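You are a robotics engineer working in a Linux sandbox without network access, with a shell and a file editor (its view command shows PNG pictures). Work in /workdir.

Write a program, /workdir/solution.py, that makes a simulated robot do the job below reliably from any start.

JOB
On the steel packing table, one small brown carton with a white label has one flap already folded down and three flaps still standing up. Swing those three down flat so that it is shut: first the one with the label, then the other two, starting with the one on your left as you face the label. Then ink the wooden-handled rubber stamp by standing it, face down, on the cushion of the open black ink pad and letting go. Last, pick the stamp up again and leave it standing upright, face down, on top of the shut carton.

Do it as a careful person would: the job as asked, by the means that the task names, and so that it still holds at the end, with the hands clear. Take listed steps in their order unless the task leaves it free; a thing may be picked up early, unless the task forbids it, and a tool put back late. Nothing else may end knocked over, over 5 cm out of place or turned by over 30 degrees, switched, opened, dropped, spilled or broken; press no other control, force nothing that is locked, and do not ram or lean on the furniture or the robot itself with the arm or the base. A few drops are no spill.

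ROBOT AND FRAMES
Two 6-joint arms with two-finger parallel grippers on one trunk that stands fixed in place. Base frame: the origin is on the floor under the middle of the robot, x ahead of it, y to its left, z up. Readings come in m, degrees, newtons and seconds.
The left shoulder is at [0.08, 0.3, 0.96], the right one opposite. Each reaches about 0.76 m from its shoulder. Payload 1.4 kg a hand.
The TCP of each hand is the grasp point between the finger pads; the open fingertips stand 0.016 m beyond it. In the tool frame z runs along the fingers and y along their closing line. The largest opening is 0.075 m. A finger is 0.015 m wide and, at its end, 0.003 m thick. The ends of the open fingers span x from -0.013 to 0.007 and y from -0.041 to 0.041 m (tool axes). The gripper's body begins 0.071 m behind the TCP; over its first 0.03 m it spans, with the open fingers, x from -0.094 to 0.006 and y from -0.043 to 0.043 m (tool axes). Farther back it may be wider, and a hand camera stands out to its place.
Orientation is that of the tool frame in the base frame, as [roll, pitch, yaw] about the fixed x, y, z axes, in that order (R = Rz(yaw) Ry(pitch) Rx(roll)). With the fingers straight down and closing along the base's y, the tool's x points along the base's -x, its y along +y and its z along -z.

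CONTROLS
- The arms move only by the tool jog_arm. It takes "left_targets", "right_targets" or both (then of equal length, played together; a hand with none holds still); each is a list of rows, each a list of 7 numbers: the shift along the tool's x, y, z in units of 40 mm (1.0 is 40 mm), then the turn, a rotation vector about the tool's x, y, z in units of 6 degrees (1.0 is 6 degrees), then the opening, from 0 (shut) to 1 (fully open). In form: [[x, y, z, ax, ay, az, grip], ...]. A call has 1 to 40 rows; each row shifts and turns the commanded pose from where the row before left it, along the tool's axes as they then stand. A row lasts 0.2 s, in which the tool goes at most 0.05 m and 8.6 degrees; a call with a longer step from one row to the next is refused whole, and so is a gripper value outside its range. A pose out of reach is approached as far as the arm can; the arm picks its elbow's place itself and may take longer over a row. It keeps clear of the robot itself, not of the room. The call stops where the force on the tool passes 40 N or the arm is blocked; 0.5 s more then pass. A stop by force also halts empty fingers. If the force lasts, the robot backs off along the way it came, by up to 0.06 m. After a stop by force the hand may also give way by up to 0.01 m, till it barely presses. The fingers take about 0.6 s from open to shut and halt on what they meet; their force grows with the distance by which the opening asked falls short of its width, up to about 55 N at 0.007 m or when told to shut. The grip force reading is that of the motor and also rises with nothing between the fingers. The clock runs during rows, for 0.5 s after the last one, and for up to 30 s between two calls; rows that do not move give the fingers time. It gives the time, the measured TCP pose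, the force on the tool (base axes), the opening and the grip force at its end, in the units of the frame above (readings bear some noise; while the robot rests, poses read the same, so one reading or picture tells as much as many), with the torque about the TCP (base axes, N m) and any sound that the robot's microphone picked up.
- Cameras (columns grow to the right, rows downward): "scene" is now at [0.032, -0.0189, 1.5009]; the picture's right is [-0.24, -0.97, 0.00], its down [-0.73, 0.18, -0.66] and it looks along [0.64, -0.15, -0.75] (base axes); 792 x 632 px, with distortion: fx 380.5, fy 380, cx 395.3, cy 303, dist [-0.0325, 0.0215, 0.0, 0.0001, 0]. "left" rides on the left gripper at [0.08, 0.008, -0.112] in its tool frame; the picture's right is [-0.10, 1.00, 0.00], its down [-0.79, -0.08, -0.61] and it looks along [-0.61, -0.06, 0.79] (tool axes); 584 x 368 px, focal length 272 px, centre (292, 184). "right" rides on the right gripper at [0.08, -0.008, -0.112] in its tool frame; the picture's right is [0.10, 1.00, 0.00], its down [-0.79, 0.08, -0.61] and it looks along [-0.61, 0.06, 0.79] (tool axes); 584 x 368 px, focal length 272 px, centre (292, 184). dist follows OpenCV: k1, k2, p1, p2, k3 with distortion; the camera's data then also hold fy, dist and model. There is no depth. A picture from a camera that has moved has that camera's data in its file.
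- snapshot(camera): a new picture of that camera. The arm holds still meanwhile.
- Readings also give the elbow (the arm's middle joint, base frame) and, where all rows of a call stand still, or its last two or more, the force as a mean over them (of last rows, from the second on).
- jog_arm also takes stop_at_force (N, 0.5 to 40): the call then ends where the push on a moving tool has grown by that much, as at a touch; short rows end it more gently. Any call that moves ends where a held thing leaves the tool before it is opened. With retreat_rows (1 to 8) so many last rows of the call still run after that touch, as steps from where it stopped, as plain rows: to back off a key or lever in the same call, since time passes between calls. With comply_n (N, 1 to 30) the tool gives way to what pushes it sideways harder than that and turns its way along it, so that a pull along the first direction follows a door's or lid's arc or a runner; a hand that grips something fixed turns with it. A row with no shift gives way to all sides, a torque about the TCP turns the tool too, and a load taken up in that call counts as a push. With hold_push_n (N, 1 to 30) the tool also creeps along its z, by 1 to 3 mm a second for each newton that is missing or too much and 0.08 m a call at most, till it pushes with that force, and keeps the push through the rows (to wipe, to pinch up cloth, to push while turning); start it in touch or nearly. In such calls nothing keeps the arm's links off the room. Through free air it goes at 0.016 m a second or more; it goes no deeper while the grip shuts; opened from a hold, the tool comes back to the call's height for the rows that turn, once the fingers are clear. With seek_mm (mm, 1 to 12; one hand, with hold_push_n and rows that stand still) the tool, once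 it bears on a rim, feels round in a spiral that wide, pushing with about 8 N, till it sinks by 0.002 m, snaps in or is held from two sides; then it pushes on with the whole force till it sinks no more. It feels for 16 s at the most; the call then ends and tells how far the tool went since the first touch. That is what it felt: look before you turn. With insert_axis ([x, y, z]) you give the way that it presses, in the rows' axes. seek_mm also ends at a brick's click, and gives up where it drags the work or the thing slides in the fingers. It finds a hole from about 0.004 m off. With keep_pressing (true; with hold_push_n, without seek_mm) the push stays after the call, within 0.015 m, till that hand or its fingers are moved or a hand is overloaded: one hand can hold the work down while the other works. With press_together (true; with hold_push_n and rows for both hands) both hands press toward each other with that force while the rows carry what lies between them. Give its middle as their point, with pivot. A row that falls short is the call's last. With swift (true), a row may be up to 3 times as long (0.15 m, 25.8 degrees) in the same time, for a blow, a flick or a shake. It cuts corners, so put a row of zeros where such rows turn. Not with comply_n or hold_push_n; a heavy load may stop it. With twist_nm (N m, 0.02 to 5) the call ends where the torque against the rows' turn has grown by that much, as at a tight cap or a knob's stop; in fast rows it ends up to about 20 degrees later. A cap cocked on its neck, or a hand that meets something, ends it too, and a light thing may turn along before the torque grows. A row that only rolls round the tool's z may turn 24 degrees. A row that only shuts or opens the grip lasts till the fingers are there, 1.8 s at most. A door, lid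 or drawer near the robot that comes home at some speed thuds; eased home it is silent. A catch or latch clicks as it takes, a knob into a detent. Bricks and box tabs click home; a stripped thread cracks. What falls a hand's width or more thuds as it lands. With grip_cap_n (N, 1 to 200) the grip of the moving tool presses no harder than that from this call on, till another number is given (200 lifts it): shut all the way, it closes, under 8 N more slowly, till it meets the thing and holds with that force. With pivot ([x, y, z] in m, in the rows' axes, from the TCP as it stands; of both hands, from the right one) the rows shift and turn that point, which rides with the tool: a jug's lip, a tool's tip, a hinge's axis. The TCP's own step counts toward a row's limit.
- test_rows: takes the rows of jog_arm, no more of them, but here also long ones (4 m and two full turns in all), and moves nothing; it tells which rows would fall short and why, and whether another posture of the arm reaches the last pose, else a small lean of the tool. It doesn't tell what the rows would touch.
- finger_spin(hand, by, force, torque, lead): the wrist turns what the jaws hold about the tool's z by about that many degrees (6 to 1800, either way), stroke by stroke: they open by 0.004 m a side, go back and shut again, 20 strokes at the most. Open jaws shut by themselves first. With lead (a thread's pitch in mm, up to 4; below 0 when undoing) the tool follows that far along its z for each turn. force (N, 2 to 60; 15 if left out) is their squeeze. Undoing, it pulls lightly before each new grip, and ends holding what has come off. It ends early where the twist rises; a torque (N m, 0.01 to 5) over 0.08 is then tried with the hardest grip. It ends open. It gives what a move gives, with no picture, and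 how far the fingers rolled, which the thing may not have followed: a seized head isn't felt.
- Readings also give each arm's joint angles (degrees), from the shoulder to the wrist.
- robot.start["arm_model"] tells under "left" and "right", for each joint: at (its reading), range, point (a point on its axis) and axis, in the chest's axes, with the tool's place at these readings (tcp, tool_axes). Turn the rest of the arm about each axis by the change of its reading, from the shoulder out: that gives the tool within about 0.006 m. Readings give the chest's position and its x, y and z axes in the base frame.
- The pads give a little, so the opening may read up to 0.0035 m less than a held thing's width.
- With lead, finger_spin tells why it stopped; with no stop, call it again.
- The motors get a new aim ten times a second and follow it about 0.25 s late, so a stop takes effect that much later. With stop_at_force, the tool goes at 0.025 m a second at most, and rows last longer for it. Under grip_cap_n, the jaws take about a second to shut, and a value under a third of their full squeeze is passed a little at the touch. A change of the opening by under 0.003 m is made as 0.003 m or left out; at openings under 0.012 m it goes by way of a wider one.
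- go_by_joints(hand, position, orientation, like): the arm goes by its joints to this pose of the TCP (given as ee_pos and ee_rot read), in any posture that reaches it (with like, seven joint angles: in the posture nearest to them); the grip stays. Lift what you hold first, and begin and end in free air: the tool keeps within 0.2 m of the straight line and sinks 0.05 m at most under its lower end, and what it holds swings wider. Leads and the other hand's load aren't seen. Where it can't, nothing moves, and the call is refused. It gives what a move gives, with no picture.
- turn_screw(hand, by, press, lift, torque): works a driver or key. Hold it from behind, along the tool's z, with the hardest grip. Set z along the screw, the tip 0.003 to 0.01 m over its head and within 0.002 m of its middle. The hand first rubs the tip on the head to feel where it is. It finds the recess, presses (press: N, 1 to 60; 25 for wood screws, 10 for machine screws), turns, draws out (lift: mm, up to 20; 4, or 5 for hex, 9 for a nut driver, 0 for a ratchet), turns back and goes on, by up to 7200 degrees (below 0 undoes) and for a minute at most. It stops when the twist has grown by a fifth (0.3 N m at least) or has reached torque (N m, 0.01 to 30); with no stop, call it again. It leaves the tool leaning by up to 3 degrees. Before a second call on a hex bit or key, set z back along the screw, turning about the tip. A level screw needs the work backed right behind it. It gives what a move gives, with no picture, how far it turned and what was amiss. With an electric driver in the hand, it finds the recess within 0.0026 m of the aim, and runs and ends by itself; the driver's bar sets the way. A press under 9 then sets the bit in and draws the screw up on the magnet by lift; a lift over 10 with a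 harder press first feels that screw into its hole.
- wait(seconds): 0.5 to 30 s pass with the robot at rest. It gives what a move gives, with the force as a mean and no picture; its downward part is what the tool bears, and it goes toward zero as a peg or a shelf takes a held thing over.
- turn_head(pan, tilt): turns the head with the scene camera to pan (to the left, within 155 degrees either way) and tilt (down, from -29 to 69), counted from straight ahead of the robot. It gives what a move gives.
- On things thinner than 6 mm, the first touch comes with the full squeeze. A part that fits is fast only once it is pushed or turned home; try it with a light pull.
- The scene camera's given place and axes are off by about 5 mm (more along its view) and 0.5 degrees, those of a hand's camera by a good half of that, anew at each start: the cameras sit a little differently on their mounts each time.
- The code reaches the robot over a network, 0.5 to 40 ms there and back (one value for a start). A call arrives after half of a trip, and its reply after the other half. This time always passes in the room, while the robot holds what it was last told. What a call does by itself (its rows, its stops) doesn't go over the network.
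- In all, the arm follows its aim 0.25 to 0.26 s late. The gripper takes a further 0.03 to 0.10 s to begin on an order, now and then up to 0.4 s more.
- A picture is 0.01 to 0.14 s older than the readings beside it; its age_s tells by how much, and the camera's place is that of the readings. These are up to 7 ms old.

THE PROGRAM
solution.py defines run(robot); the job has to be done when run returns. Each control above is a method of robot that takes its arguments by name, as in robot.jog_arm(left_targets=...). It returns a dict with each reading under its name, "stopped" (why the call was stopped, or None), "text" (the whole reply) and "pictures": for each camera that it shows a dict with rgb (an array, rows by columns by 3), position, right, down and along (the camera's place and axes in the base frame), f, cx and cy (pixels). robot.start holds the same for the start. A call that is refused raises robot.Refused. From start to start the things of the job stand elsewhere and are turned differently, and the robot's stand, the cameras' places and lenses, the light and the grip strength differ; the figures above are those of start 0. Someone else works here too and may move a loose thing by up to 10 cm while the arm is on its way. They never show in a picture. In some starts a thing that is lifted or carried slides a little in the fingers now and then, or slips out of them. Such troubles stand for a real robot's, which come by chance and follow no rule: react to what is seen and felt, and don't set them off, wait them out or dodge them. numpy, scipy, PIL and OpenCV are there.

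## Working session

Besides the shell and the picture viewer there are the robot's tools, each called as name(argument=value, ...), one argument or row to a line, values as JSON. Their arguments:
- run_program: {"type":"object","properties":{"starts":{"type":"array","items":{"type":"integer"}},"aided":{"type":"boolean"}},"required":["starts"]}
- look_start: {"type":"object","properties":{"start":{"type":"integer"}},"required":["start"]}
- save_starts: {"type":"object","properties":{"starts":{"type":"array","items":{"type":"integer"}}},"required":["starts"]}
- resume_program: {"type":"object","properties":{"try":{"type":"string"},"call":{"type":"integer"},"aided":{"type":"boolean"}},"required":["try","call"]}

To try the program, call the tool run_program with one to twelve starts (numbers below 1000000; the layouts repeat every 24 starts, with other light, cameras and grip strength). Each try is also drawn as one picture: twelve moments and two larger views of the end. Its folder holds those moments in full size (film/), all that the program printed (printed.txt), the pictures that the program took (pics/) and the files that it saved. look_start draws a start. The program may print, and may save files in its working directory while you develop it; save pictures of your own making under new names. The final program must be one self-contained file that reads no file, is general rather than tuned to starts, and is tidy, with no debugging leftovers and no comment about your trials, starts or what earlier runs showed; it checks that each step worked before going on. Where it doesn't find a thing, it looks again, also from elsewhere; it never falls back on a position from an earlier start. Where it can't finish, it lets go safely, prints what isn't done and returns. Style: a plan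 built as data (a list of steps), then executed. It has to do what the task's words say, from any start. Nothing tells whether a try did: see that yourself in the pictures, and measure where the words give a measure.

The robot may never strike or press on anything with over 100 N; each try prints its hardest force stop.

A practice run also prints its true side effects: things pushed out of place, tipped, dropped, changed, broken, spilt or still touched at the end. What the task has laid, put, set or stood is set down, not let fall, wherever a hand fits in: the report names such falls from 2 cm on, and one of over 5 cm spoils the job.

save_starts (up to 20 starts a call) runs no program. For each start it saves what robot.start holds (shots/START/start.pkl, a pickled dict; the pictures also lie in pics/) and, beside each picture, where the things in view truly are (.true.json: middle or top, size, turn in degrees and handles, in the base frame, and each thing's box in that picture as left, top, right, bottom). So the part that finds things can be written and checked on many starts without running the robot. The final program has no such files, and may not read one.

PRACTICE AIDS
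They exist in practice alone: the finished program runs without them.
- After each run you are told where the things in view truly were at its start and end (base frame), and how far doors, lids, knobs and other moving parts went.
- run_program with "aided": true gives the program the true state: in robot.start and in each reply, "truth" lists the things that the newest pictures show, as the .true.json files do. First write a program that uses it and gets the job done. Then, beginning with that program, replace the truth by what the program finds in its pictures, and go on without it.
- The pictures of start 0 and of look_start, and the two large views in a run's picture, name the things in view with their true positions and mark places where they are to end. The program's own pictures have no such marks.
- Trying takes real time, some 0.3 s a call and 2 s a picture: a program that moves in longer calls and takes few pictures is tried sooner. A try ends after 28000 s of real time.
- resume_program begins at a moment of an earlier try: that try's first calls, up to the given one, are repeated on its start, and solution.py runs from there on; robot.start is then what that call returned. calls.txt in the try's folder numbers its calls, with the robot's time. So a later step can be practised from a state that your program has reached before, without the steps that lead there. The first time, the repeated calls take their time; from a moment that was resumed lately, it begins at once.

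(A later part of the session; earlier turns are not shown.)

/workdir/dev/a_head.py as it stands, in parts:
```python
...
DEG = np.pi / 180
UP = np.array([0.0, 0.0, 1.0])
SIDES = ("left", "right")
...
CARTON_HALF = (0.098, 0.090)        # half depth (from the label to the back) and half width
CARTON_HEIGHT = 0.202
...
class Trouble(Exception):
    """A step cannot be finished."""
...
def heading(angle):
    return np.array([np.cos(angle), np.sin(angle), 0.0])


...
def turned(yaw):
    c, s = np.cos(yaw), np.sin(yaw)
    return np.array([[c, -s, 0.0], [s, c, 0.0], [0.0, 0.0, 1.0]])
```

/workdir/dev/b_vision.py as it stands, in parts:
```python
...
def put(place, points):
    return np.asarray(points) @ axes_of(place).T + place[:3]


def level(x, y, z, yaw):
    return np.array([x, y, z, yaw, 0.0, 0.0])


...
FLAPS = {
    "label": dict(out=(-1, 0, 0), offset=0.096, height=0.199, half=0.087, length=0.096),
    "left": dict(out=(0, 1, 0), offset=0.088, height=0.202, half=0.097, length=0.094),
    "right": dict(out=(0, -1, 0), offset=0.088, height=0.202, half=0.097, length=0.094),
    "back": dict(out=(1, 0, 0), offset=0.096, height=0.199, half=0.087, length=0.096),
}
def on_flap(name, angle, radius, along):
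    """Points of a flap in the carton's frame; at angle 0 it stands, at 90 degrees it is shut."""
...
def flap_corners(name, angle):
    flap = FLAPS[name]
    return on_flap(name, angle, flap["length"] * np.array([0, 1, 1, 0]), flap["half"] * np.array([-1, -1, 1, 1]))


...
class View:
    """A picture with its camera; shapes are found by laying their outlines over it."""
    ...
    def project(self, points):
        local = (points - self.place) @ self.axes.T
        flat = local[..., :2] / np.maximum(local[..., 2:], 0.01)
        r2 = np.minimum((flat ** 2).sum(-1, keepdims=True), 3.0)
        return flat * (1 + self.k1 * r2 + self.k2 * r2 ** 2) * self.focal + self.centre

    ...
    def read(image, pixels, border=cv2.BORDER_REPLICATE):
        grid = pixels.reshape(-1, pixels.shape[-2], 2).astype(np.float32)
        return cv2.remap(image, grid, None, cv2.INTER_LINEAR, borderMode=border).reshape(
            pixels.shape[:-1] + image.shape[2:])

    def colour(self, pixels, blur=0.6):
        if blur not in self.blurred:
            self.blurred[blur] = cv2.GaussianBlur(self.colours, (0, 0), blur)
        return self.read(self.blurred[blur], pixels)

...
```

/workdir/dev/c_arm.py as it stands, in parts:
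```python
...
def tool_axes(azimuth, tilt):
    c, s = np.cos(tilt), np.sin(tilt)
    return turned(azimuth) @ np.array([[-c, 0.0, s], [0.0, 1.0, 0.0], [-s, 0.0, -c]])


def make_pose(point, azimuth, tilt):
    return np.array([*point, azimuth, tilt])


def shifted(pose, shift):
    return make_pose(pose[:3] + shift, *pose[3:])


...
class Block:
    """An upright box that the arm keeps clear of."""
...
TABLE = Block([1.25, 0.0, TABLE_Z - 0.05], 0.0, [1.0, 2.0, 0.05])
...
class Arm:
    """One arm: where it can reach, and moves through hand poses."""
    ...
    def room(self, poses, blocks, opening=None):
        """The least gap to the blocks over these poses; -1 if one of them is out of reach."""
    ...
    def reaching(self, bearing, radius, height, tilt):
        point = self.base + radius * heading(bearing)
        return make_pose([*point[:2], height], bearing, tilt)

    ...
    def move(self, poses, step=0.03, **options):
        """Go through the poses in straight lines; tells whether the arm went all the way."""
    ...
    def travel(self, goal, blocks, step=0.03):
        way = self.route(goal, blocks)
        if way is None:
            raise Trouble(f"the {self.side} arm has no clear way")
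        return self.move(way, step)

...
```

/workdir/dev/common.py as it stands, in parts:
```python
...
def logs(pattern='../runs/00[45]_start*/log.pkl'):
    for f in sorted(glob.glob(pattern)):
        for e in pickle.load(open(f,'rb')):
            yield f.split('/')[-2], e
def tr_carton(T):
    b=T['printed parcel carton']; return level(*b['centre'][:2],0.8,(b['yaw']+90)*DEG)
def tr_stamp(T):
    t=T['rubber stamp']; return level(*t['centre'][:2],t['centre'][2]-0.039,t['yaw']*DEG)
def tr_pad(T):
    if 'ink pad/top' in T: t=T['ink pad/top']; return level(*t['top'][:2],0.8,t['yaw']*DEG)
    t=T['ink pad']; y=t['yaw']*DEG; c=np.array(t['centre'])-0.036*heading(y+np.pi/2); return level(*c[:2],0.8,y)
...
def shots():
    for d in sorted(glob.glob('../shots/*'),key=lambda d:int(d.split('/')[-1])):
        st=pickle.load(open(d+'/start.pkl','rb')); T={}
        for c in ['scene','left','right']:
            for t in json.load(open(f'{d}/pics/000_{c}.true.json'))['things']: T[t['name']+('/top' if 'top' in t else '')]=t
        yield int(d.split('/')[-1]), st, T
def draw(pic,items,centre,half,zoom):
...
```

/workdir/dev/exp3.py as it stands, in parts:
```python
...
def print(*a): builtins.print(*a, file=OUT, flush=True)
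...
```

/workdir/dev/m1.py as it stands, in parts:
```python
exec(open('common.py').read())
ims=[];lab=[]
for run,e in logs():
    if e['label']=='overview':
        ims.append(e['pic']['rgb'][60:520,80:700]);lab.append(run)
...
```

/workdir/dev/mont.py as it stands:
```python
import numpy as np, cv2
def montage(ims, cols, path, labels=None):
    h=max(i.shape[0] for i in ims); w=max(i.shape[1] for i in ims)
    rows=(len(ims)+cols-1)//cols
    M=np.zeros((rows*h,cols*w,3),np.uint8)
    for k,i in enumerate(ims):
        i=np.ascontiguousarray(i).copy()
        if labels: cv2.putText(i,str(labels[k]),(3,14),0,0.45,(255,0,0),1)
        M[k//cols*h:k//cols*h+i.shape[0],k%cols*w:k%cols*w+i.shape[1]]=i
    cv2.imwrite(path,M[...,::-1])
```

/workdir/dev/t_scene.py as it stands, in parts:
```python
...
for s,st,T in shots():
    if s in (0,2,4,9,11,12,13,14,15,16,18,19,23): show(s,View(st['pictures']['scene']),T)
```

View /workdir/pics/ov.png

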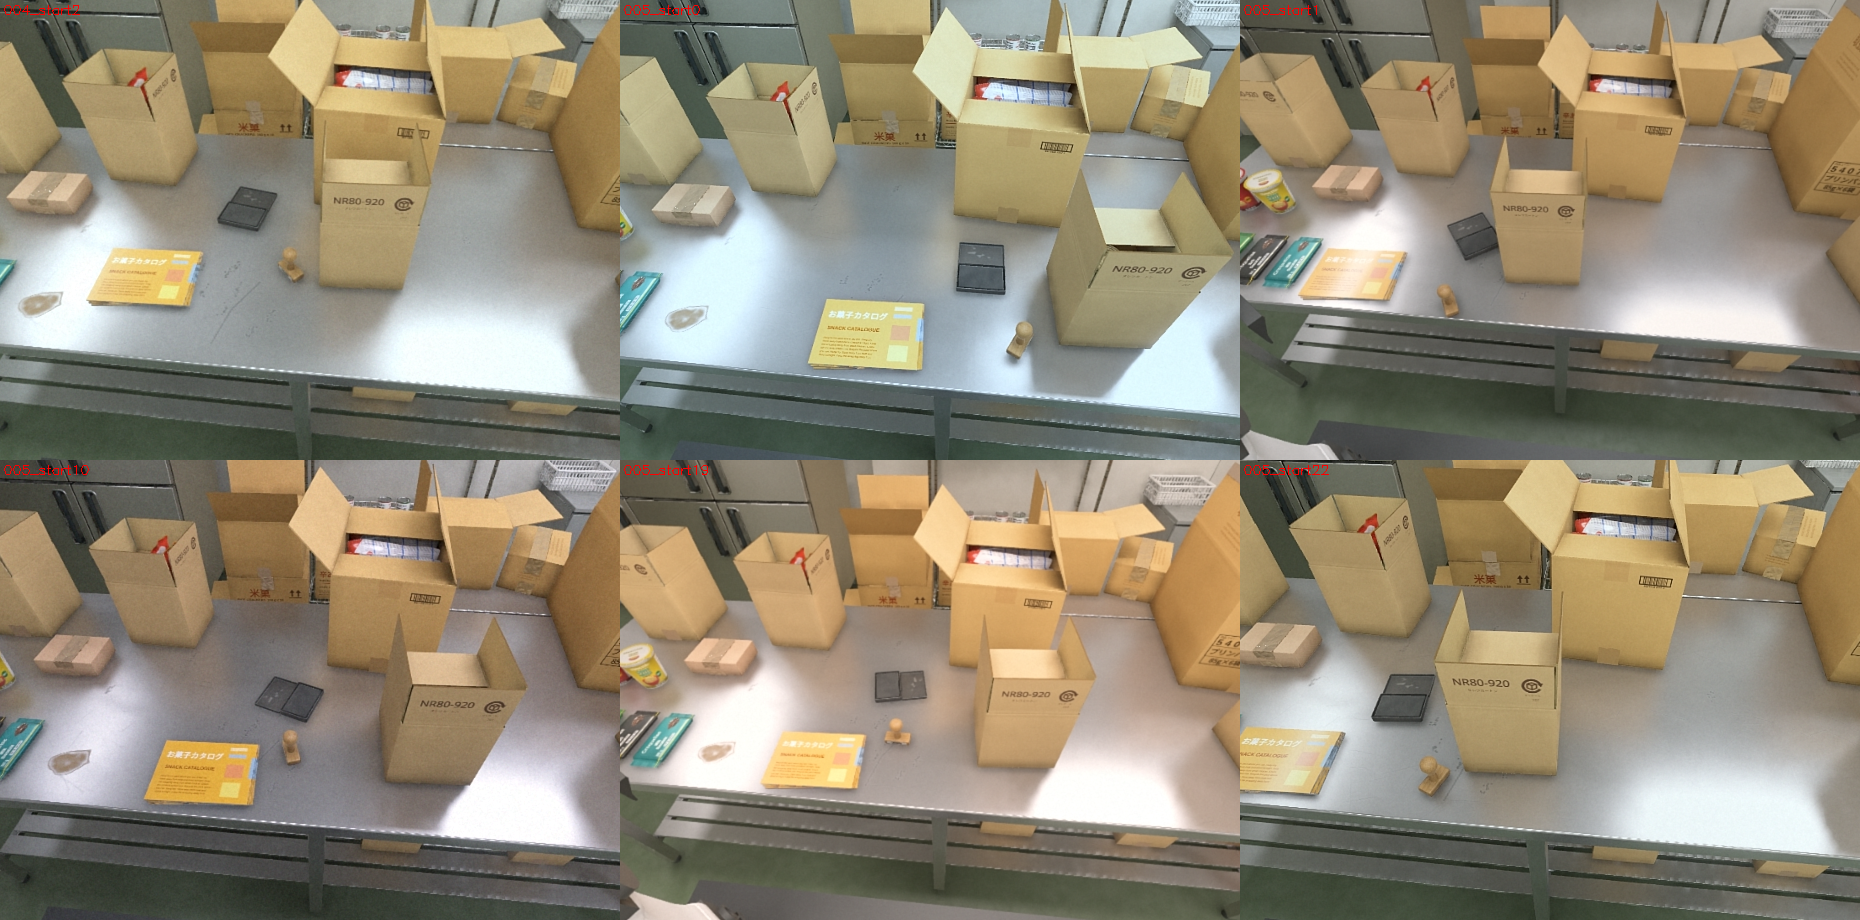

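```bash
cd /workdir/dev; cat > m2.py <<'E'
exec(open('common.py').read())
def st(tag,pic,T):
    v=View(pic)
    pts=np.array([[x,y,0.8] for x in np.arange(0.4,0.9,0.02) for y in np.arange(-0.5,0.6,0.02)])
    px=v.project(pts); seen=v.read(v.open,px[None],cv2.BORDER_CONSTANT)[0]>0.9
    c=v.colour(px[None])[0][seen]
    car=tr_carton(T); f=v.colour(v.project(put(car,[[-0.098,y,z] for y in (-.06,0,.06) for z in (0.04,0.1,0.16)]))[None])[0]
    s=v.colour(v.project(put(tr_stamp(T),[[0,0,0.062],[0,0,0.065]]))[None])[0]
    print(tag,'table30',np.percentile(c,30,axis=0).round(2),'all30',np.percentile(v.colours.reshape(-1,3),30,axis=0).round(2),'carton',np.median(f,axis=0).round(2),'knob',s.mean(0).round(2))
for run,e in logs():
    if e['label']=='overview': st(run,e['pic'],e['truth'])
for s,S,T in shots(): st(s,S['pictures']['scene'],T)
for run,e in logs():
    if e['label'] in('pad_pre7','top_pre7','top_left'): st(run+e['label'],e['pic'],e['truth'])
E
python m2.py 2>&1 | cut -c1-150
```

```text
004_start2 table30 [ 5.02 -0.02 -0.02] all30 [ 4.67  0.   -0.05] carton [5.04 0.41 0.12] knob [5.01 0.23 0.07]
005_start0 table30 [ 4.98 -0.1  -0.07] all30 [ 4.8  -0.12 -0.1 ] carton [4.99 0.28 0.04] knob [5.1  0.31 0.08]
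005_start1 table30 [4.98 0.03 0.02] all30 [ 4.63  0.05 -0.01] carton [4.97 0.46 0.16] knob [5.05 0.51 0.2 ]
005_start10 table30 [4.83 0.01 0.03] all30 [4.58 0.   0.  ] carton [4.87 0.42 0.16] knob [5.06 0.42 0.19]
005_start19 table30 [5.1  0.13 0.08] all30 [4.83 0.12 0.05] carton [5.09 0.51 0.2 ] knob [5.27 0.53 0.23]
005_start22 table30 [ 5.01  0.01 -0.01] all30 [ 4.67  0.03 -0.03] carton [5.01 0.45 0.13] knob [5.04 0.47 0.17]
005_start3 table30 [ 4.97 -0.01  0.01] all30 [ 4.6   0.   -0.01] carton [5.01 0.41 0.15] knob [5.02 0.48 0.19]
0 table30 [ 4.96 -0.1  -0.07] all30 [ 4.79 -0.13 -0.11] carton [4.99 0.28 0.04] knob [5.1  0.34 0.09]
1 table30 [4.78 0.02 0.01] all30 [ 4.61  0.05 -0.02] carton [4.92 0.47 0.16] knob [4.72 0.53 0.21]
2 table30 [ 4.91 -0.02 -0.03] all30 [ 4.67  0.   -0.04] carton [4.99 0.42 0.12] knob [4.97 0.2  0.05]
3 table30 [ 4.86 -0.01  0.  ] all30 [ 4.57 -0.01 -0.02] carton [4.96 0.43 0.15] knob [4.91 0.37 0.15]
4 table30 [ 4.88  0.01 -0.01] all30 [ 4.67  0.   -0.03] carton [4.91 0.45 0.13] knob [5.06 0.53 0.18]
5 table30 [ 4.93 -0.01 -0.02] all30 [ 4.67  0.   -0.04] carton [4.99 0.44 0.13] knob [ 4.1  -0.01 -0.03]
6 table30 [ 4.9  -0.12 -0.06] all30 [ 4.63 -0.12 -0.09] carton [4.96 0.31 0.08] knob [ 4.32 -0.13 -0.09]
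7 table30 [ 5.04 -0.01 -0.  ] all30 [ 4.8  -0.02 -0.03] carton [5.13 0.39 0.13] knob [4.21 0.01 0.02]
8 table30 [4.86 0.15 0.06] all30 [4.72 0.17 0.05] carton [4.98 0.61 0.21] knob [4.33 0.16 0.07]
9 table30 [4.85 0.1  0.06] all30 [4.66 0.11 0.05] carton [4.87 0.56 0.21] knob [4.97 0.56 0.25]
10 table30 [ 4.71 -0.01  0.02] all30 [4.65 0.   0.01] carton [4.73 0.43 0.16] knob [5.   0.42 0.2 ]
11 table30 [4.87 0.04 0.03] all30 [4.7  0.02 0.01] carton [4.92 0.48 0.17] knob [5.05 0.54 0.22]
12 table30 [5.02 0.05 0.04] all30 [4.77 0.05 0.02] carton [5.07 0.5  0.19] knob [4.8  0.34 0.15]
13 table30 [4.94 0.18 0.09] all30 [4.67 0.17 0.06] carton [4.96 0.62 0.23] knob [5.1  0.67 0.26]
14 table30 [4.77 0.13 0.03] all30 [4.64 0.12 0.01] carton [4.81 0.55 0.17] knob [5.05 0.55 0.2 ]
15 table30 [4.77 0.14 0.05] all30 [4.7  0.11 0.02] carton [4.8  0.57 0.18] knob [5.06 0.59 0.23]
16 table30 [4.79 0.03 0.01] all30 [ 4.65  0.01 -0.01] carton [4.8  0.46 0.15] knob [4.89 0.58 0.23]
17 table30 [4.83 0.11 0.05] all30 [4.58 0.13 0.03] carton [4.89 0.57 0.19] knob [4.4  0.31 0.13]
18 table30 [4.89 0.08 0.04] all30 [4.78 0.09 0.03] carton [4.98 0.51 0.18] knob [5.13 0.51 0.2 ]
19 table30 [4.97 0.12 0.07] all30 [4.84 0.12 0.05] carton [4.97 0.53 0.2 ] knob [5.24 0.54 0.23]
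20 table30 [4.93 0.03 0.02] all30 [4.73 0.06 0.01] carton [5.01 0.47 0.16] knob [4.88 0.51 0.2 ]
21 table30 [4.9  0.06 0.03] all30 [4.63 0.07 0.01] carton [4.9  0.5  0.18] knob [4.32 0.08 0.03]
22 table30 [ 4.92  0.01 -0.02] all30 [ 4.62  0.01 -0.05] carton [5.   0.45 0.13] knob [ 4.31  0.04 -0.02]
23 table30 [ 4.98  0.02 -0.  ] all30 [ 4.78  0.03 -0.02] carton [5.   0.44 0.13] knob [5.11 0.52 0.18]
004_start2pad_pre7 table30 [4.65 0.31 0.14] all30 [4.61 0.12 0.04] carton [5.01 0.47 0.17] knob [4.92 0.53 0.2 ]
004_start2top_pre7 table30 [4.59 0.3  0.14] all30 [4.6  0.23 0.09] carton [5.34 0.06 0.04] knob [5.05 0.35 0.14]
004_start2top_left table30 [5.07 0.46 0.16] all30 [4.87 0.1  0.03] carton [5.07 0.47 0.16] knob [5.07 0.6  0.22]
005_start0pad_pre7 table30 [4.83 0.17 0.09] all30 [4.79 0.06 0.02] carton [4.95 0.42 0.14] knob [5.12 0.37 0.15]
005_start0top_pre7 table30 [4.99 0.06 0.02] all30 [4.75 0.07 0.  ] carton [4.97 0.53 0.18] knob [4.7  0.59 0.2 ]
005_start0top_left table30 [4.97 0.14 0.05] all30 [4.76 0.1  0.01] carton [5.33 0.31 0.09] knob [4.7  0.69 0.25]
005_start1pad_pre7 table30 [5.04 0.04 0.01] all30 [ 4.8   0.04 -0.02] carton [5.1  0.46 0.15] knob [4.88 0.54 0.2 ]
005_start1top_pre7 table30 [4.91 0.13 0.06] all30 [4.83 0.09 0.02] carton [4.97 0.53 0.18] knob [4.76 0.67 0.26]
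005_start1top_left table30 [5.31 0.11 0.03] all30 [5.07 0.09 0.02] carton [5.28 0.44 0.14] knob [5.52 0.18 0.01]
005_start10pad_pre7 table30 [4.54 0.14 0.08] all30 [4.47 0.08 0.04] carton [4.6  0.49 0.17] knob [4.76 0.5  0.21]
005_start10top_pre7 table30 [4.7  0.15 0.1 ] all30 [4.66 0.09 0.04] carton [4.85 0.45 0.16] knob [4.65 0.55 0.22]
005_start10top_left table30 [4.64 0.42 0.15] all30 [4.72 0.01 0.  ] carton [4.87 0.4  0.14] knob [4.48 0.68 0.27]
005_start19pad_pre7 table30 [5.14 0.15 0.05] all30 [4.91 0.1  0.02] carton [5.37 0.23 0.11] knob [4.65 0.63 0.27]
005_start19top_pre7 table30 [4.83 0.21 0.1 ] all30 [4.78 0.2  0.09] carton [4.95 0.07 0.01] knob [4.78 0.64 0.25]
005_start19top_left table30 [5.12 0.41 0.14] all30 [5.   0.09 0.03] carton [5.13 0.43 0.15] knob [4.72 0.8  0.31]
005_start22pad_pre7 table30 [4.79 0.13 0.05] all30 [ 4.55  0.01 -0.04] carton [5.11 0.39 0.11] knob [5.17 0.33 0.13]
005_start22top_pre7 table30 [5.07 0.06 0.02] all30 [ 4.86  0.03 -0.  ] carton [4.87 0.48 0.15] knob [5.07 0.42 0.15]
005_start22top_left table30 [5.19 0.08 0.01] all30 [ 4.97  0.01 -0.02] carton [5.28 0.37 0.1 ] knob [4.76 0.51 0.18]
005_start3pad_pre7 table30 [4.83 0.18 0.08] all30 [4.72 0.12 0.04] carton [5.05 0.49 0.17] knob [4.76 0.66 0.25]
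005_start3top_pre7 table30 [4.6  0.19 0.09] all30 [4.54 0.17 0.07] carton [4.56 0.6  0.2 ] knob [4.62 0.69 0.27]
005_start3top_left table30 [4.99 0.22 0.11] all30 [4.79 0.15 0.05] carton [5.1  0.46 0.15] knob [4.75 0.77 0.29]
```

```bash
cd /workdir/dev; cat > m3.py <<'E'
exec(open('common.py').read())
ims=[];lab=[]
def crop(tag,pic,T):
    p=tr_pad(T); c=put(p,[[0,0.036,0]])[0]
    im=draw(pic,[],c,40,4)
    im=np.clip((im.astype(float)-30)*1.7,0,255).astype(np.uint8)
    ims.append(im); lab.append('%s y%.0f'%(tag,p[3]/DEG))
for run,e in logs():
    if e['label']=='overview': crop(run,e['pic'],e['truth'])
for s,S,T in shots():
    if s in (4,9,11,13,14,15,16,18,20,21,23): crop(s,S['pictures']['scene'],T)
montage(ims,6,'../pics/pads.png',lab)
E
python m3.py
```

```text
(no output)
```

View /workdir/pics/pads.png

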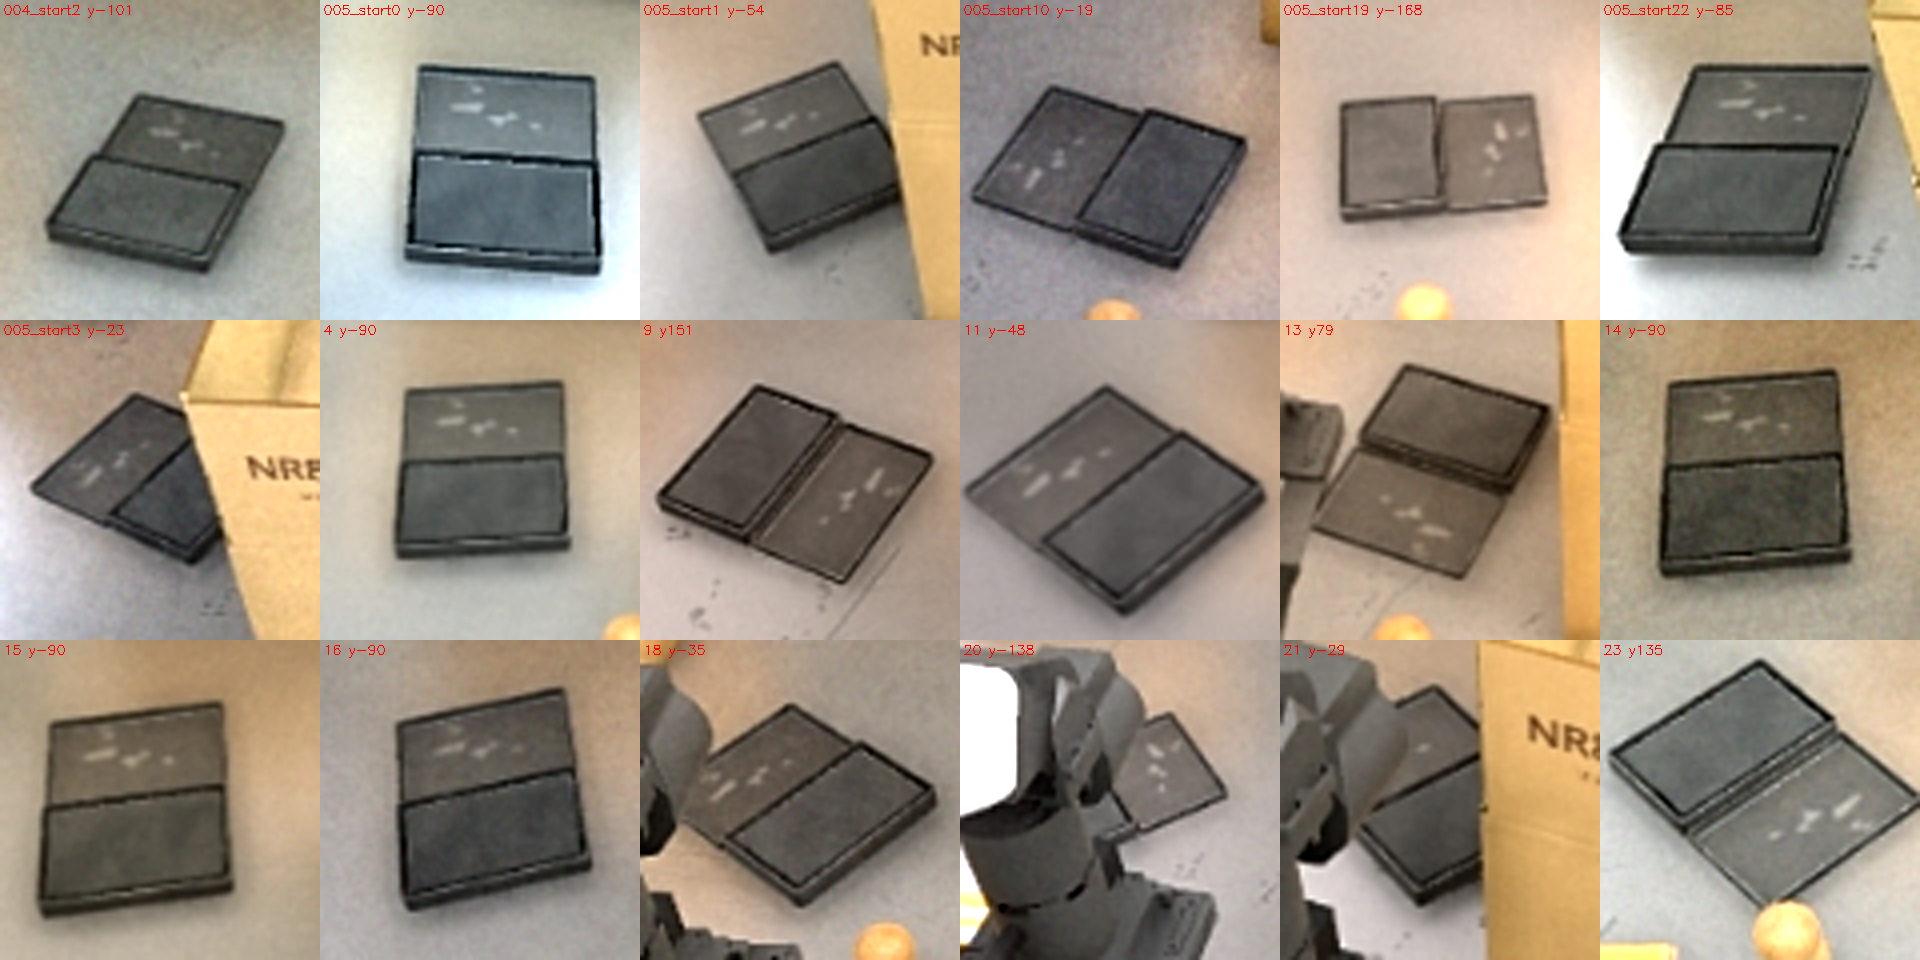

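```bash
cd /workdir/dev; cat > d_geom.py <<'E'

# ---------------------------------------------------------------- ways to handle the things

FINGERTIP = np.array([0.007, 0.0, 0.016])       # the shut fingers' lower corner, tool frame
PUSH_RADIUS = 0.062                             # how far from its hinge a flap is pushed


def flap_block(carton, name, angle=0.0):
    corners = flap_corners(name, angle)
    low, high = corners.min(axis=0), corners.max(axis=0)
    return Block(put(carton, (low + high) / 2), carton[3], (high - low) / 2 + 0.002)


def carton_block(carton, height=CARTON_HEIGHT):
    return Block(put(carton, height / 2 * UP), carton[3], [*CARTON_HALF, height / 2])


def stamp_block(stamp):
    return Block(put(stamp, 0.039 * UP), 0.0, [0.03, 0.03, 0.039])


def push_pose(carton, name, angle, along, azimuth, tilt):
    point = put(carton, on_flap(name, angle, PUSH_RADIUS, along))
    return make_pose(point - tool_axes(azimuth, tilt) @ FINGERTIP, azimuth, tilt)


def choose_push(arms, carton, name, standing):
    """The arm, the place along the hinge and the hand's direction for swinging a flap down."""
    others = [flap_block(carton, other) for other in standing if other != name]
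    ahead = [carton_block(carton), flap_block(carton, name), *others]
    during = [carton_block(carton, CARTON_HEIGHT - 0.025), *others]
    inward = -turned(carton[3]) @ FLAPS[name]["out"]
    near = -np.sign(np.cross(inward, UP) @ heading(carton[3]))
    spots = (0.0, 0.015, -0.015, 0.03, -0.03) if name == "label" else near * np.array([0.03, 0.05, 0.065])
    options = []
    for arm in arms:
        for along in spots:
            bearing = arm.bearing(put(carton, on_flap(name, 90 * DEG, PUSH_RADIUS, along)))
            for skew in np.arange(-30, 31, 10) * DEG:
                for tilt in np.arange(40, 71, 5) * DEG:
                    cost = (abs(skew) + abs(tilt - 45 * DEG) + 4 * abs(along)
                            - heading(bearing + skew) @ inward)
                    options.append((cost, arm, along, bearing + skew, tilt))
    for need in (0.022, 0.012, 0.004):
        for _, arm, *push in sorted(options, key=lambda option: option[0]):
            arc = [push_pose(carton, name, a * DEG, *push) for a in (-40, 0, 30, 60, 95)]
            if arm.room(arc, during, 0.0) >= min(need, 0.008) and arm.room(arc, others, 0.0) >= need \
                    and arm.room(arc[:1], ahead, 0.0) >= need * 0.7:
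                return arm, push
    raise Trouble(f"no hand reaches the {name} flap")
E
cat > exp4.py <<'E'
import pickle
LOG = []
import builtins
OUT = open("out.txt", "w")
def print(*a): builtins.print(*a, file=OUT, flush=True)
def run(robot):
    try:
        job(robot)
    finally:
        pickle.dump(LOG, open("log.pkl", "wb"))

class Spy:
    def __init__(self, robot):
        self.r = robot; self.start = robot.start; self.truth = {}; self.last = robot.start; self.take(robot.start)
    def take(self, r):
        for t in r.get("truth", []):
            self.truth[t["name"] + ("/top" if "top" in t else "")] = t
        if "time_s" in r: self.last = r
        return r
    def __getattr__(self, n):
        return lambda **k: self.take(getattr(self.r, n)(**k))

def job(robot):
    robot = Spy(robot)
    T = robot.truth
    arms = [Arm(robot, s) for s in SIDES]
    def snap(cam, label):
        r = robot.snapshot(camera=cam)
        LOG.append(dict(label=label, cam=cam, pic=r["pictures"][cam], truth=dict(T), read={k: v for k, v in robot.last.items() if k not in ("pictures", "truth", "text", "arm_model")}))
    def box():
        b = T["printed parcel carton"]; return level(*b["centre"][:2], 0.8, (b["yaw"]+90)*DEG)
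    def ang(): return [T["printed parcel carton %s flap" % n]["now"] for n in ("front", "left", "right", "back")]
    for arm in arms:
        arm.move([make_pose([*arm.aim[:2], max(arm.aim[2], 0.97)], *arm.aim[3:])])
        arm.move([arm.reaching(arm.bearing(arm.aim), 0.26, 1.0, 15*DEG), arm.rest])
    robot.turn_head(pan=5, tilt=48)
    snap("scene", "overview")
    standing = ["label", "left", "right"]
    for name in list(standing):
        c = box()
        arm, push = choose_push(arms, c, name, standing)
        print(name, arm.side, np.round(push[0], 3), np.round(np.array(push[1:])/DEG))
        arm.grip = 0.0
        def read_angle():
            tip = arm.point + arm.axes @ FINGERTIP - put(c, on_flap(name, 0, 0, 0))
            return np.arctan2(tip @ (-turned(c[3]) @ FLAPS[name]["out"]), tip[2])/DEG
        idx = ["label", "left", "right"].index(name)
        blocks = [TABLE, carton_block(c)] + [flap_block(c, n) for n in standing]
        arm.travel(push_pose(c, name, -40*DEG, *push), blocks)
        snap("scene", name+"pre"); snap(arm.side, name+"pre")
        arm.move([push_pose(c, name, a*DEG, *push) for a in np.linspace(-40, 60 if name == "label" else 80, 12)[1:]], 0.01)
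        for k in range(24):
            print("  ", k, "aim-read", ((arm.aim[:3]-arm.point)*1000).round(1), "read %.1f" % read_angle(), "true", ang(), robot.last[arm.side+"_ft_force"])
            if name == "label":
                snap(arm.side, "push")
                if ang()[0] > 84: snap("scene", "push")
            if ang()[0] > 94 and name == "label" or arm.point[2]-arm.aim[2] > 0.028: break
            arm.move([shifted(arm.aim, -UP*(0.003 if ang()[0] > 78 and name == "label" else 0.006))], 0.003)
        snap(arm.side, name+"end")
        arm.move([make_pose([*arm.aim[:2], 1.08], *arm.aim[3:])], 0.015)
        snap(arm.side, name+"up")
        standing.remove(name)
        blocks = [TABLE, carton_block(c)] + [flap_block(c, n) for n in standing]
        arm.travel(arm.rest, blocks)
        snap("scene", f"{name}done")
        print("     after", ang(), box())
E
cat a_head.py b_vision.py c_arm.py d_geom.py exp4.py > ../solution.py; python -c "import ast;ast.parse(open('../solution.py').read())"
```

```text
(no output)
```

run_program(
  starts=[0,1,2,3],
  aided=true,
)

```text
start 0: the program ran to its end; ended at 73 s after 69 calls; force stops 0; side effects: none; picture: runs/006_start0/film.png
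truly, at the start (base frame, m): printed parcel carton front flap middle [0.418, -0.287, 1.048], turned to -1.7 degrees (shut 90.0, open -10.0); printed parcel carton left flap middle [0.512, -0.195, 1.049], turned to -0.0 degrees (shut 90.0, open -10.0); printed parcel carton right flap middle [0.52, -0.372, 1.049], turned to -1.0 degrees (shut 90.0, open -10.0); rubber stamp middle [0.41, -0.118, 0.839], turned -29.0 degrees; ink pad top [0.564, -0.038, 0.814], turned -90.0 degrees; printed parcel carton middle [0.516, -0.283, 0.901], turned -88.0 degrees; snack catalogue middle [0.404, 0.187, 0.811], turned -88.0 degrees; snack catalogue middle [0.404, 0.184, 0.807], turned -87.0 degrees; snack catalogue middle [0.404, 0.181, 0.802], turned -85.0 degrees; long parcel carton left flap middle [0.482, -0.664, 1.049], turned to 1.4 degrees (shut 90.0, open -10.0); long parcel carton front flap middle [0.379, -0.76, 1.047], turned to -10.0 degrees (shut 90.0, open -10.0); printed parcel carton back flap middle [0.563, -0.281, 0.999], turned to 90.0 degrees (shut 90.0, open -10.0); can of sweet red beans middle [0.558, -0.281, 0.861], turned -90.0 degrees; long parcel carton middle [0.489, -0.751, 0.901], turned -85.0 degrees
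truly, at the end (base frame, m): printed parcel carton front flap middle [0.469, -0.285, 0.994], turned to 95.3 degrees (shut 90.0, open -10.0); printed parcel carton left flap middle [0.515, -0.242, 1.002], turned to 90.2 degrees (shut 90.0, open -10.0); printed parcel carton right flap middle [0.518, -0.324, 1.003], turned to 88.2 degrees (shut 90.0, open -10.0); rubber stamp middle [0.41, -0.118, 0.839], turned -29.0 degrees; printed parcel carton middle [0.516, -0.283, 0.901], turned -88.0 degrees; printed parcel carton back flap middle [0.564, -0.281, 0.999], turned to 90.2 degrees (shut 90.0, open -10.0); long parcel carton front flap middle [0.379, -0.76, 1.047], turned to -10.0 degrees (shut 90.0, open -10.0); long parcel carton left flap middle [0.482, -0.664, 1.049], turned to 1.4 degrees (shut 90.0, open -10.0); ink pad middle [0.6, -0.038, 0.808], turned -90.0 degrees; long parcel carton middle [0.489, -0.751, 0.901], turned -85.0 degrees; rice cracker case front flap middle [0.83, -0.106, 1.068], turned to 97.2 degrees (shut 90.0, open -10.0); long parcel carton back flap middle [0.598, -0.742, 1.048], turned to -7.0 degrees (shut 90.0, open -10.0)
truly, parts that move: printed parcel carton front flap turns from 90 (shut) to -10 (open) degrees: -1.7 at the start, -1.7 to 95.3 on the way, 95.3 at the end; printed parcel carton left flap turns from 90 (shut) to -10 (open) degrees: -0 at the start, -0 to 90.3 on the way, 90.2 at the end; printed parcel carton right flap turns from 90 (shut) to -10 (open) degrees: -1 at the start, -1 to 88.3 on the way, 88.2 at the end; long parcel carton left flap turns from 90 (shut) to -10 (open) degrees: 1.4 at the start, 1.4 to 1.4 on the way, 1.4 at the end; long parcel carton front flap turns from 90 (shut) to -10 (open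) degrees: -10 at the start, -10 to -10 on the way, -10 at the end; printed parcel carton back flap turns from 90 (shut) to -10 (open) degrees: 90 at the start, 90 to 90.2 on the way, 90.2 at the end; long parcel carton right flap turns from 90 (shut) to -10 (open) degrees: 0 at the start, 0 to 0 on the way, 0 at the end; rice cracker case front flap turns from 90 (shut) to -10 (open) degrees: 97.2 at the start, 97.2 to 97.2 on the way, 97.2 at the end

start 1: the program ran to its end; ended at 71 s after 50 calls; force stops 0; side effects: none; picture: runs/006_start1/film.png
truly, at the start (base frame, m): printed parcel carton front flap middle [0.518, 0.087, 1.048], turned to -1.7 degrees (shut 90.0, open -10.0); printed parcel carton left flap middle [0.612, 0.179, 1.049], turned to -0.0 degrees (shut 90.0, open -10.0); printed parcel carton right flap middle [0.62, 0.002, 1.049], turned to -1.0 degrees (shut 90.0, open -10.0); rubber stamp middle [0.44, 0.295, 0.839], turned -151.0 degrees; ink pad top [0.635, 0.272, 0.814], turned -54.0 degrees; printed parcel carton middle [0.616, 0.091, 0.901], turned -88.0 degrees; ink pad middle [0.664, 0.293, 0.808], turned -54.0 degrees; snack catalogue middle [0.504, 0.555, 0.802], turned -85.0 degrees; snack catalogue middle [0.504, 0.558, 0.807], turned -87.0 degrees; snack catalogue middle [0.504, 0.561, 0.811], turned -88.0 degrees; printed parcel carton back flap middle [0.663, 0.093, 0.999], turned to 90.0 degrees (shut 90.0, open -10.0)
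truly, at the end (base frame, m): printed parcel carton front flap middle [0.569, 0.089, 0.995], turned to 94.3 degrees (shut 90.0, open -10.0); printed parcel carton left flap middle [0.615, 0.132, 1.002], turned to 90.2 degrees (shut 90.0, open -10.0); printed parcel carton right flap middle [0.618, 0.05, 1.003], turned to 88.2 degrees (shut 90.0, open -10.0); rubber stamp middle [0.44, 0.295, 0.839], turned -151.0 degrees; ink pad top [0.635, 0.272, 0.814], turned -54.0 degrees; printed parcel carton middle [0.616, 0.091, 0.901], turned -88.0 degrees; snack catalogue middle [0.504, 0.561, 0.811], turned -88.0 degrees; snack catalogue middle [0.504, 0.558, 0.807], turned -87.0 degrees; snack catalogue middle [0.504, 0.555, 0.802], turned -85.0 degrees; long parcel carton front flap middle [0.479, -0.76, 1.047], turned to -10.0 degrees (shut 90.0, open -10.0); long parcel carton left flap middle [0.582, -0.664, 1.049], turned to 1.4 degrees (shut 90.0, open -10.0); chocolate bar middle [0.53, 0.74, 0.807], turned 0.0 degrees
truly, parts that move: printed parcel carton front flap turns from 90 (shut) to -10 (open) degrees: -1.7 at the start, -1.7 to 94.3 on the way, 94.3 at the end; printed parcel carton left flap turns from 90 (shut) to -10 (open) degrees: -0 at the start, -0 to 90.2 on the way, 90.2 at the end; printed parcel carton right flap turns from 90 (shut) to -10 (open) degrees: -1 at the start, -1 to 88.3 on the way, 88.2 at the end; printed parcel carton back flap turns from 90 (shut) to -10 (open) degrees: 90 at the start, 90 to 90.4 on the way, 90.4 at the end; long parcel carton front flap turns from 90 (shut) to -10 (open) degrees: -10 at the start, -10 to -10 on the way, -10 at the end; long parcel carton left flap turns from 90 (shut) to -10 (open) degrees: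 1.4 at the start, 1.4 to 1.4 on the way, 1.4 at the end; rice cracker case front flap turns from 90 (shut) to -10 (open) degrees: 97.2 at the start, 97.2 to 97.2 on the way, 97.2 at the end; half packed parcel carton left flap turns from 90 (shut) to -10 (open) degrees: -6.2 at the start, -6.2 to -6.2 on the way, -6.2 at the end

start 2: the program ran to its end; ended at 85 s after 68 calls; force stops 0; side effects: none; picture: runs/006_start2/film.png
truly, at the start (base frame, m): printed parcel carton front flap middle [0.558, -0.039, 1.048], turned to -1.7 degrees (shut 90.0, open -10.0); printed parcel carton left flap middle [0.652, 0.053, 1.049], turned to -0.0 degrees (shut 90.0, open -10.0); printed parcel carton right flap middle [0.66, -0.124, 1.049], turned to -1.0 degrees (shut 90.0, open -10.0); rubber stamp middle [0.591, 0.118, 0.839], turned -137.0 degrees; ink pad top [0.753, 0.263, 0.814], turned -101.0 degrees; printed parcel carton middle [0.656, -0.035, 0.901], turned -88.0 degrees; snack catalogue middle [0.544, 0.429, 0.802], turned -85.0 degrees; snack catalogue middle [0.544, 0.432, 0.807], turned -87.0 degrees; snack catalogue middle [0.544, 0.435, 0.811], turned -88.0 degrees; long parcel carton left flap middle [0.532, -0.614, 1.049], turned to 1.4 degrees (shut 90.0, open -10.0); ink pad middle [0.789, 0.256, 0.808], turned -101.0 degrees; long parcel carton middle [0.539, -0.701, 0.901], turned -85.0 degrees; printed parcel carton back flap middle [0.703, -0.033, 0.999], turned to 90.0 degrees (shut 90.0, open -10.0)
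truly, at the end (base frame, m): printed parcel carton front flap middle [0.609, -0.037, 0.995], turned to 94.5 degrees (shut 90.0, open -10.0); printed parcel carton left flap middle [0.654, 0.006, 1.002], turned to 90.2 degrees (shut 90.0, open -10.0); printed parcel carton right flap middle [0.658, -0.076, 1.003], turned to 88.2 degrees (shut 90.0, open -10.0); rubber stamp middle [0.591, 0.118, 0.839], turned -137.0 degrees; ink pad top [0.753, 0.263, 0.814], turned -101.0 degrees; printed parcel carton middle [0.656, -0.035, 0.901], turned -88.0 degrees; long parcel carton front flap middle [0.429, -0.71, 1.047], turned to -10.0 degrees (shut 90.0, open -10.0); long parcel carton left flap middle [0.532, -0.614, 1.049], turned to 1.4 degrees (shut 90.0, open -10.0); long parcel carton middle [0.539, -0.701, 0.901], turned -85.0 degrees; snack catalogue middle [0.544, 0.435, 0.811], turned -88.0 degrees; snack catalogue middle [0.544, 0.432, 0.807], turned -87.0 degrees; chocolate bar middle [0.48, 0.79, 0.807], turned 0.0 degrees; snack catalogue middle [0.544, 0.429, 0.802], turned -85.0 degrees
truly, parts that move: printed parcel carton front flap turns from 90 (shut) to -10 (open) degrees: -1.7 at the start, -1.7 to 94.5 on the way, 94.5 at the end; printed parcel carton left flap turns from 90 (shut) to -10 (open) degrees: -0 at the start, -0 to 90.2 on the way, 90.2 at the end; printed parcel carton right flap turns from 90 (shut) to -10 (open) degrees: -1 at the start, -1 to 88.3 on the way, 88.2 at the end; long parcel carton left flap turns from 90 (shut) to -10 (open) degrees: 1.4 at the start, 1.4 to 1.4 on the way, 1.4 at the end; printed parcel carton back flap turns from 90 (shut) to -10 (open) degrees: 90 at the start, 90 to 90.2 on the way, 90.2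 at the end; rice cracker case front flap turns from 90 (shut) to -10 (open) degrees: 97.2 at the start, 97.2 to 97.2 on the way, 97.2 at the end; rice cracker case right flap turns from 90 (shut) to -10 (open) degrees: 26.9 at the start, 26.9 to 26.9 on the way, 26.9 at the end; rice cracker case left flap turns from 90 (shut) to -10 (open) degrees: -43.9 at the start, -43.9 to -43.9 on the way, -43.9 at the end

start 3: the program ran to its end; ended at 77 s after 65 calls; force stops 0; side effects: none; picture: runs/006_start3/film.png
truly, at the start (base frame, m): printed parcel carton front flap middle [0.468, 0.151, 1.048], turned to -1.7 degrees (shut 90.0, open -10.0); printed parcel carton left flap middle [0.562, 0.243, 1.049], turned to -0.0 degrees (shut 90.0, open -10.0); printed parcel carton right flap middle [0.57, 0.066, 1.049], turned to -1.0 degrees (shut 90.0, open -10.0); rubber stamp middle [0.484, 0.351, 0.839], turned 175.0 degrees; ink pad top [0.677, 0.361, 0.814], turned -23.0 degrees; printed parcel carton middle [0.566, 0.155, 0.901], turned -88.0 degrees; printed parcel carton back flap middle [0.613, 0.157, 0.999], turned to 90.0 degrees (shut 90.0, open -10.0); snack catalogue middle [0.454, 0.62, 0.802], turned -85.0 degrees; snack catalogue middle [0.454, 0.623, 0.807], turned -87.0 degrees; snack catalogue middle [0.454, 0.626, 0.811], turned -88.0 degrees; long parcel carton left flap middle [0.532, -0.614, 1.049], turned to 1.4 degrees (shut 90.0, open -10.0); ink pad middle [0.691, 0.394, 0.808], turned -23.0 degrees; long parcel carton middle [0.539, -0.701, 0.901], turned -85.0 degrees
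truly, at the end (base frame, m): printed parcel carton front flap middle [0.518, 0.153, 0.991], turned to 98.7 degrees (shut 90.0, open -10.0); printed parcel carton left flap middle [0.565, 0.196, 1.002], turned to 90.2 degrees (shut 90.0, open -10.0); printed parcel carton right flap middle [0.568, 0.114, 1.003], turned to 88.2 degrees (shut 90.0, open -10.0); rubber stamp middle [0.484, 0.351, 0.839], turned 175.0 degrees; ink pad top [0.677, 0.361, 0.814], turned -23.0 degrees; printed parcel carton middle [0.566, 0.155, 0.901], turned -88.0 degrees; long parcel carton front flap middle [0.429, -0.71, 1.047], turned to -10.0 degrees (shut 90.0, open -10.0); snack catalogue middle [0.454, 0.626, 0.811], turned -88.0 degrees; snack catalogue middle [0.454, 0.623, 0.807], turned -87.0 degrees; snack catalogue middle [0.454, 0.62, 0.802], turned -85.0 degrees; long parcel carton left flap middle [0.532, -0.614, 1.049], turned to 1.4 degrees (shut 90.0, open -10.0); long parcel carton middle [0.539, -0.701, 0.901], turned -85.0 degrees; chocolate bar middle [0.48, 0.79, 0.807], turned 0.0 degrees; long parcel carton right flap middle [0.547, -0.789, 1.049], turned to 0.0 degrees (shut 90.0, open -10.0)
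truly, parts that move: printed parcel carton front flap turns from 90 (shut) to -10 (open) degrees: -1.7 at the start, -1.7 to 98.7 on the way, 98.7 at the end; printed parcel carton left flap turns from 90 (shut) to -10 (open) degrees: -0 at the start, -0 to 90.2 on the way, 90.2 at the end; printed parcel carton right flap turns from 90 (shut) to -10 (open) degrees: -1 at the start, -1 to 88.3 on the way, 88.2 at the end; printed parcel carton back flap turns from 90 (shut) to -10 (open) degrees: 90 at the start, 90 to 90.2 on the way, 90.2 at the end; long parcel carton left flap turns from 90 (shut) to -10 (open) degrees: 1.4 at the start, 1.4 to 1.4 on the way, 1.4 at the end; long parcel carton front flap turns from 90 (shut) to -10 (open) degrees: -10 at the start, -10 to -10 on the way, -10 at the end; long parcel carton right flap turns from 90 (shut) to -10 (open) degrees: 0 at the start, 0 to 0 on the way, 0 at the end; rice cracker case front flap turns from 90 (shut) to -10 (open) degrees: 97.2 at the start, 97.2 to 97.2 on the way, 97.2 at the end
```

```bash
cd /workdir/dev; cat ../runs/006_start3/out.txt | head -24; cat > m4.py <<'E'
exec(open('common.py').read())
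ims=[];lab=[]
for run,e in logs('../runs/006_start[13]/log.pkl'):
    if e['cam']!='scene' and e['label'] in('labelpre','leftpre','rightpre','labelup','leftend','rightend'):
        ims.append(e['pic']['rgb'][::-1,::-1]);lab.append(run+e['label'])
montage(ims,3,'../pics/hp.png',lab)
E
python m4.py
```

```text
label left 0.015 [-19.  45.]
   0 aim-read [ 3.5  1.6 -5.3] read 54.1 true [61.8, -0.0, -1.0, 90.0] [-0.4, -0.1, 1.3]
   1 aim-read [ 1.1  1.8 -7.3] read 58.4 true [66.8, 0.0, -1.0, 90.0] [2.0, -1.3, 2.6]
   2 aim-read [-0.5  2.5 -6.3] read 64.9 true [74.5, 0.0, -1.0, 90.0] [2.4, -1.3, 3.0]
   3 aim-read [-1.3  2.7 -8.6] read 68.5 true [78.4, 0.0, -1.0, 90.0] [1.2, -2.1, 2.3]
   4 aim-read [-1.9  2.5 -7.9] read 72.0 true [82.3, 0.0, -1.0, 90.0] [2.3, -1.2, 2.8]
   5 aim-read [-2.   2.9 -7.9] read 74.9 true [85.6, 0.0, -1.0, 90.0] [1.9, -1.6, 2.6]
   6 aim-read [-2.4  2.6 -7.4] read 78.4 true [89.5, 0.0, -1.0, 90.0] [2.2, -1.9, 2.8]
   7 aim-read [-2.3  2.6 -7.7] read 81.0 true [92.3, 0.0, -1.0, 90.0] [2.5, -0.9, 2.8]
   8 aim-read [-1.4  2.3 -5.2] read 86.5 true [98.6, 0.0, -1.0, 90.0] [2.0, -0.8, 2.4]
     after [98.6, 0.0, -1.0, 90.0] [0.566      0.155      0.8        0.03490659 0.         0.        ]
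left left 0.03 [-14.  45.]
   0 aim-read [ -0.5  -3.3 -10.4] read 69.8 true [98.6, 79.0, -1.0, 90.1] [1.1, 0.8, 3.4]
   1 aim-read [-0.5 -2.2 -8.5] read 77.2 true [98.6, 87.3, -1.0, 90.1] [1.2, 0.2, 2.4]
   2 aim-read [ -0.8  -2.2 -11.8] read 79.8 true [98.6, 90.1, -1.0, 90.1] [1.4, -1.0, 2.9]
   3 aim-read [ -2.   -1.9 -17.2] read 80.3 true [98.6, 90.2, -1.0, 90.1] [1.8, -1.1, 5.8]
   4 aim-read [ -3.8  -1.5 -23. ] read 80.5 true [98.6, 90.2, -1.0, 90.1] [1.8, 0.3, 7.5]
   5 aim-read [ -8.3   0.  -29. ] read 80.6 true [98.6, 90.2, -1.0, 90.1] [0.3, 0.6, 5.6]
     after [98.6, 90.1, -1.0, 90.1] [0.566      0.155      0.8        0.03490659 0.         0.        ]
right right -0.05 [43. 55.]
   0 aim-read [ -1.7   2.7 -12.1] read 68.4 true [98.6, 90.1, 71.4, 90.1] [-1.9, -2.7, 1.1]
   1 aim-read [-1.8  1.4 -8. ] read 77.8 true [98.6, 90.1, 81.0, 90.2] [1.2, 1.5, 2.5]
   2 aim-read [-1.9  0.4 -8. ] read 83.5 true [98.6, 90.1, 86.6, 90.2] [1.9, 1.5, 2.7]
   3 aim-read [ -5.   -2.4 -12.1] read 85.3 true [98.6, 90.2, 88.2, 90.2] [5.5, 3.4, 3.6]
```

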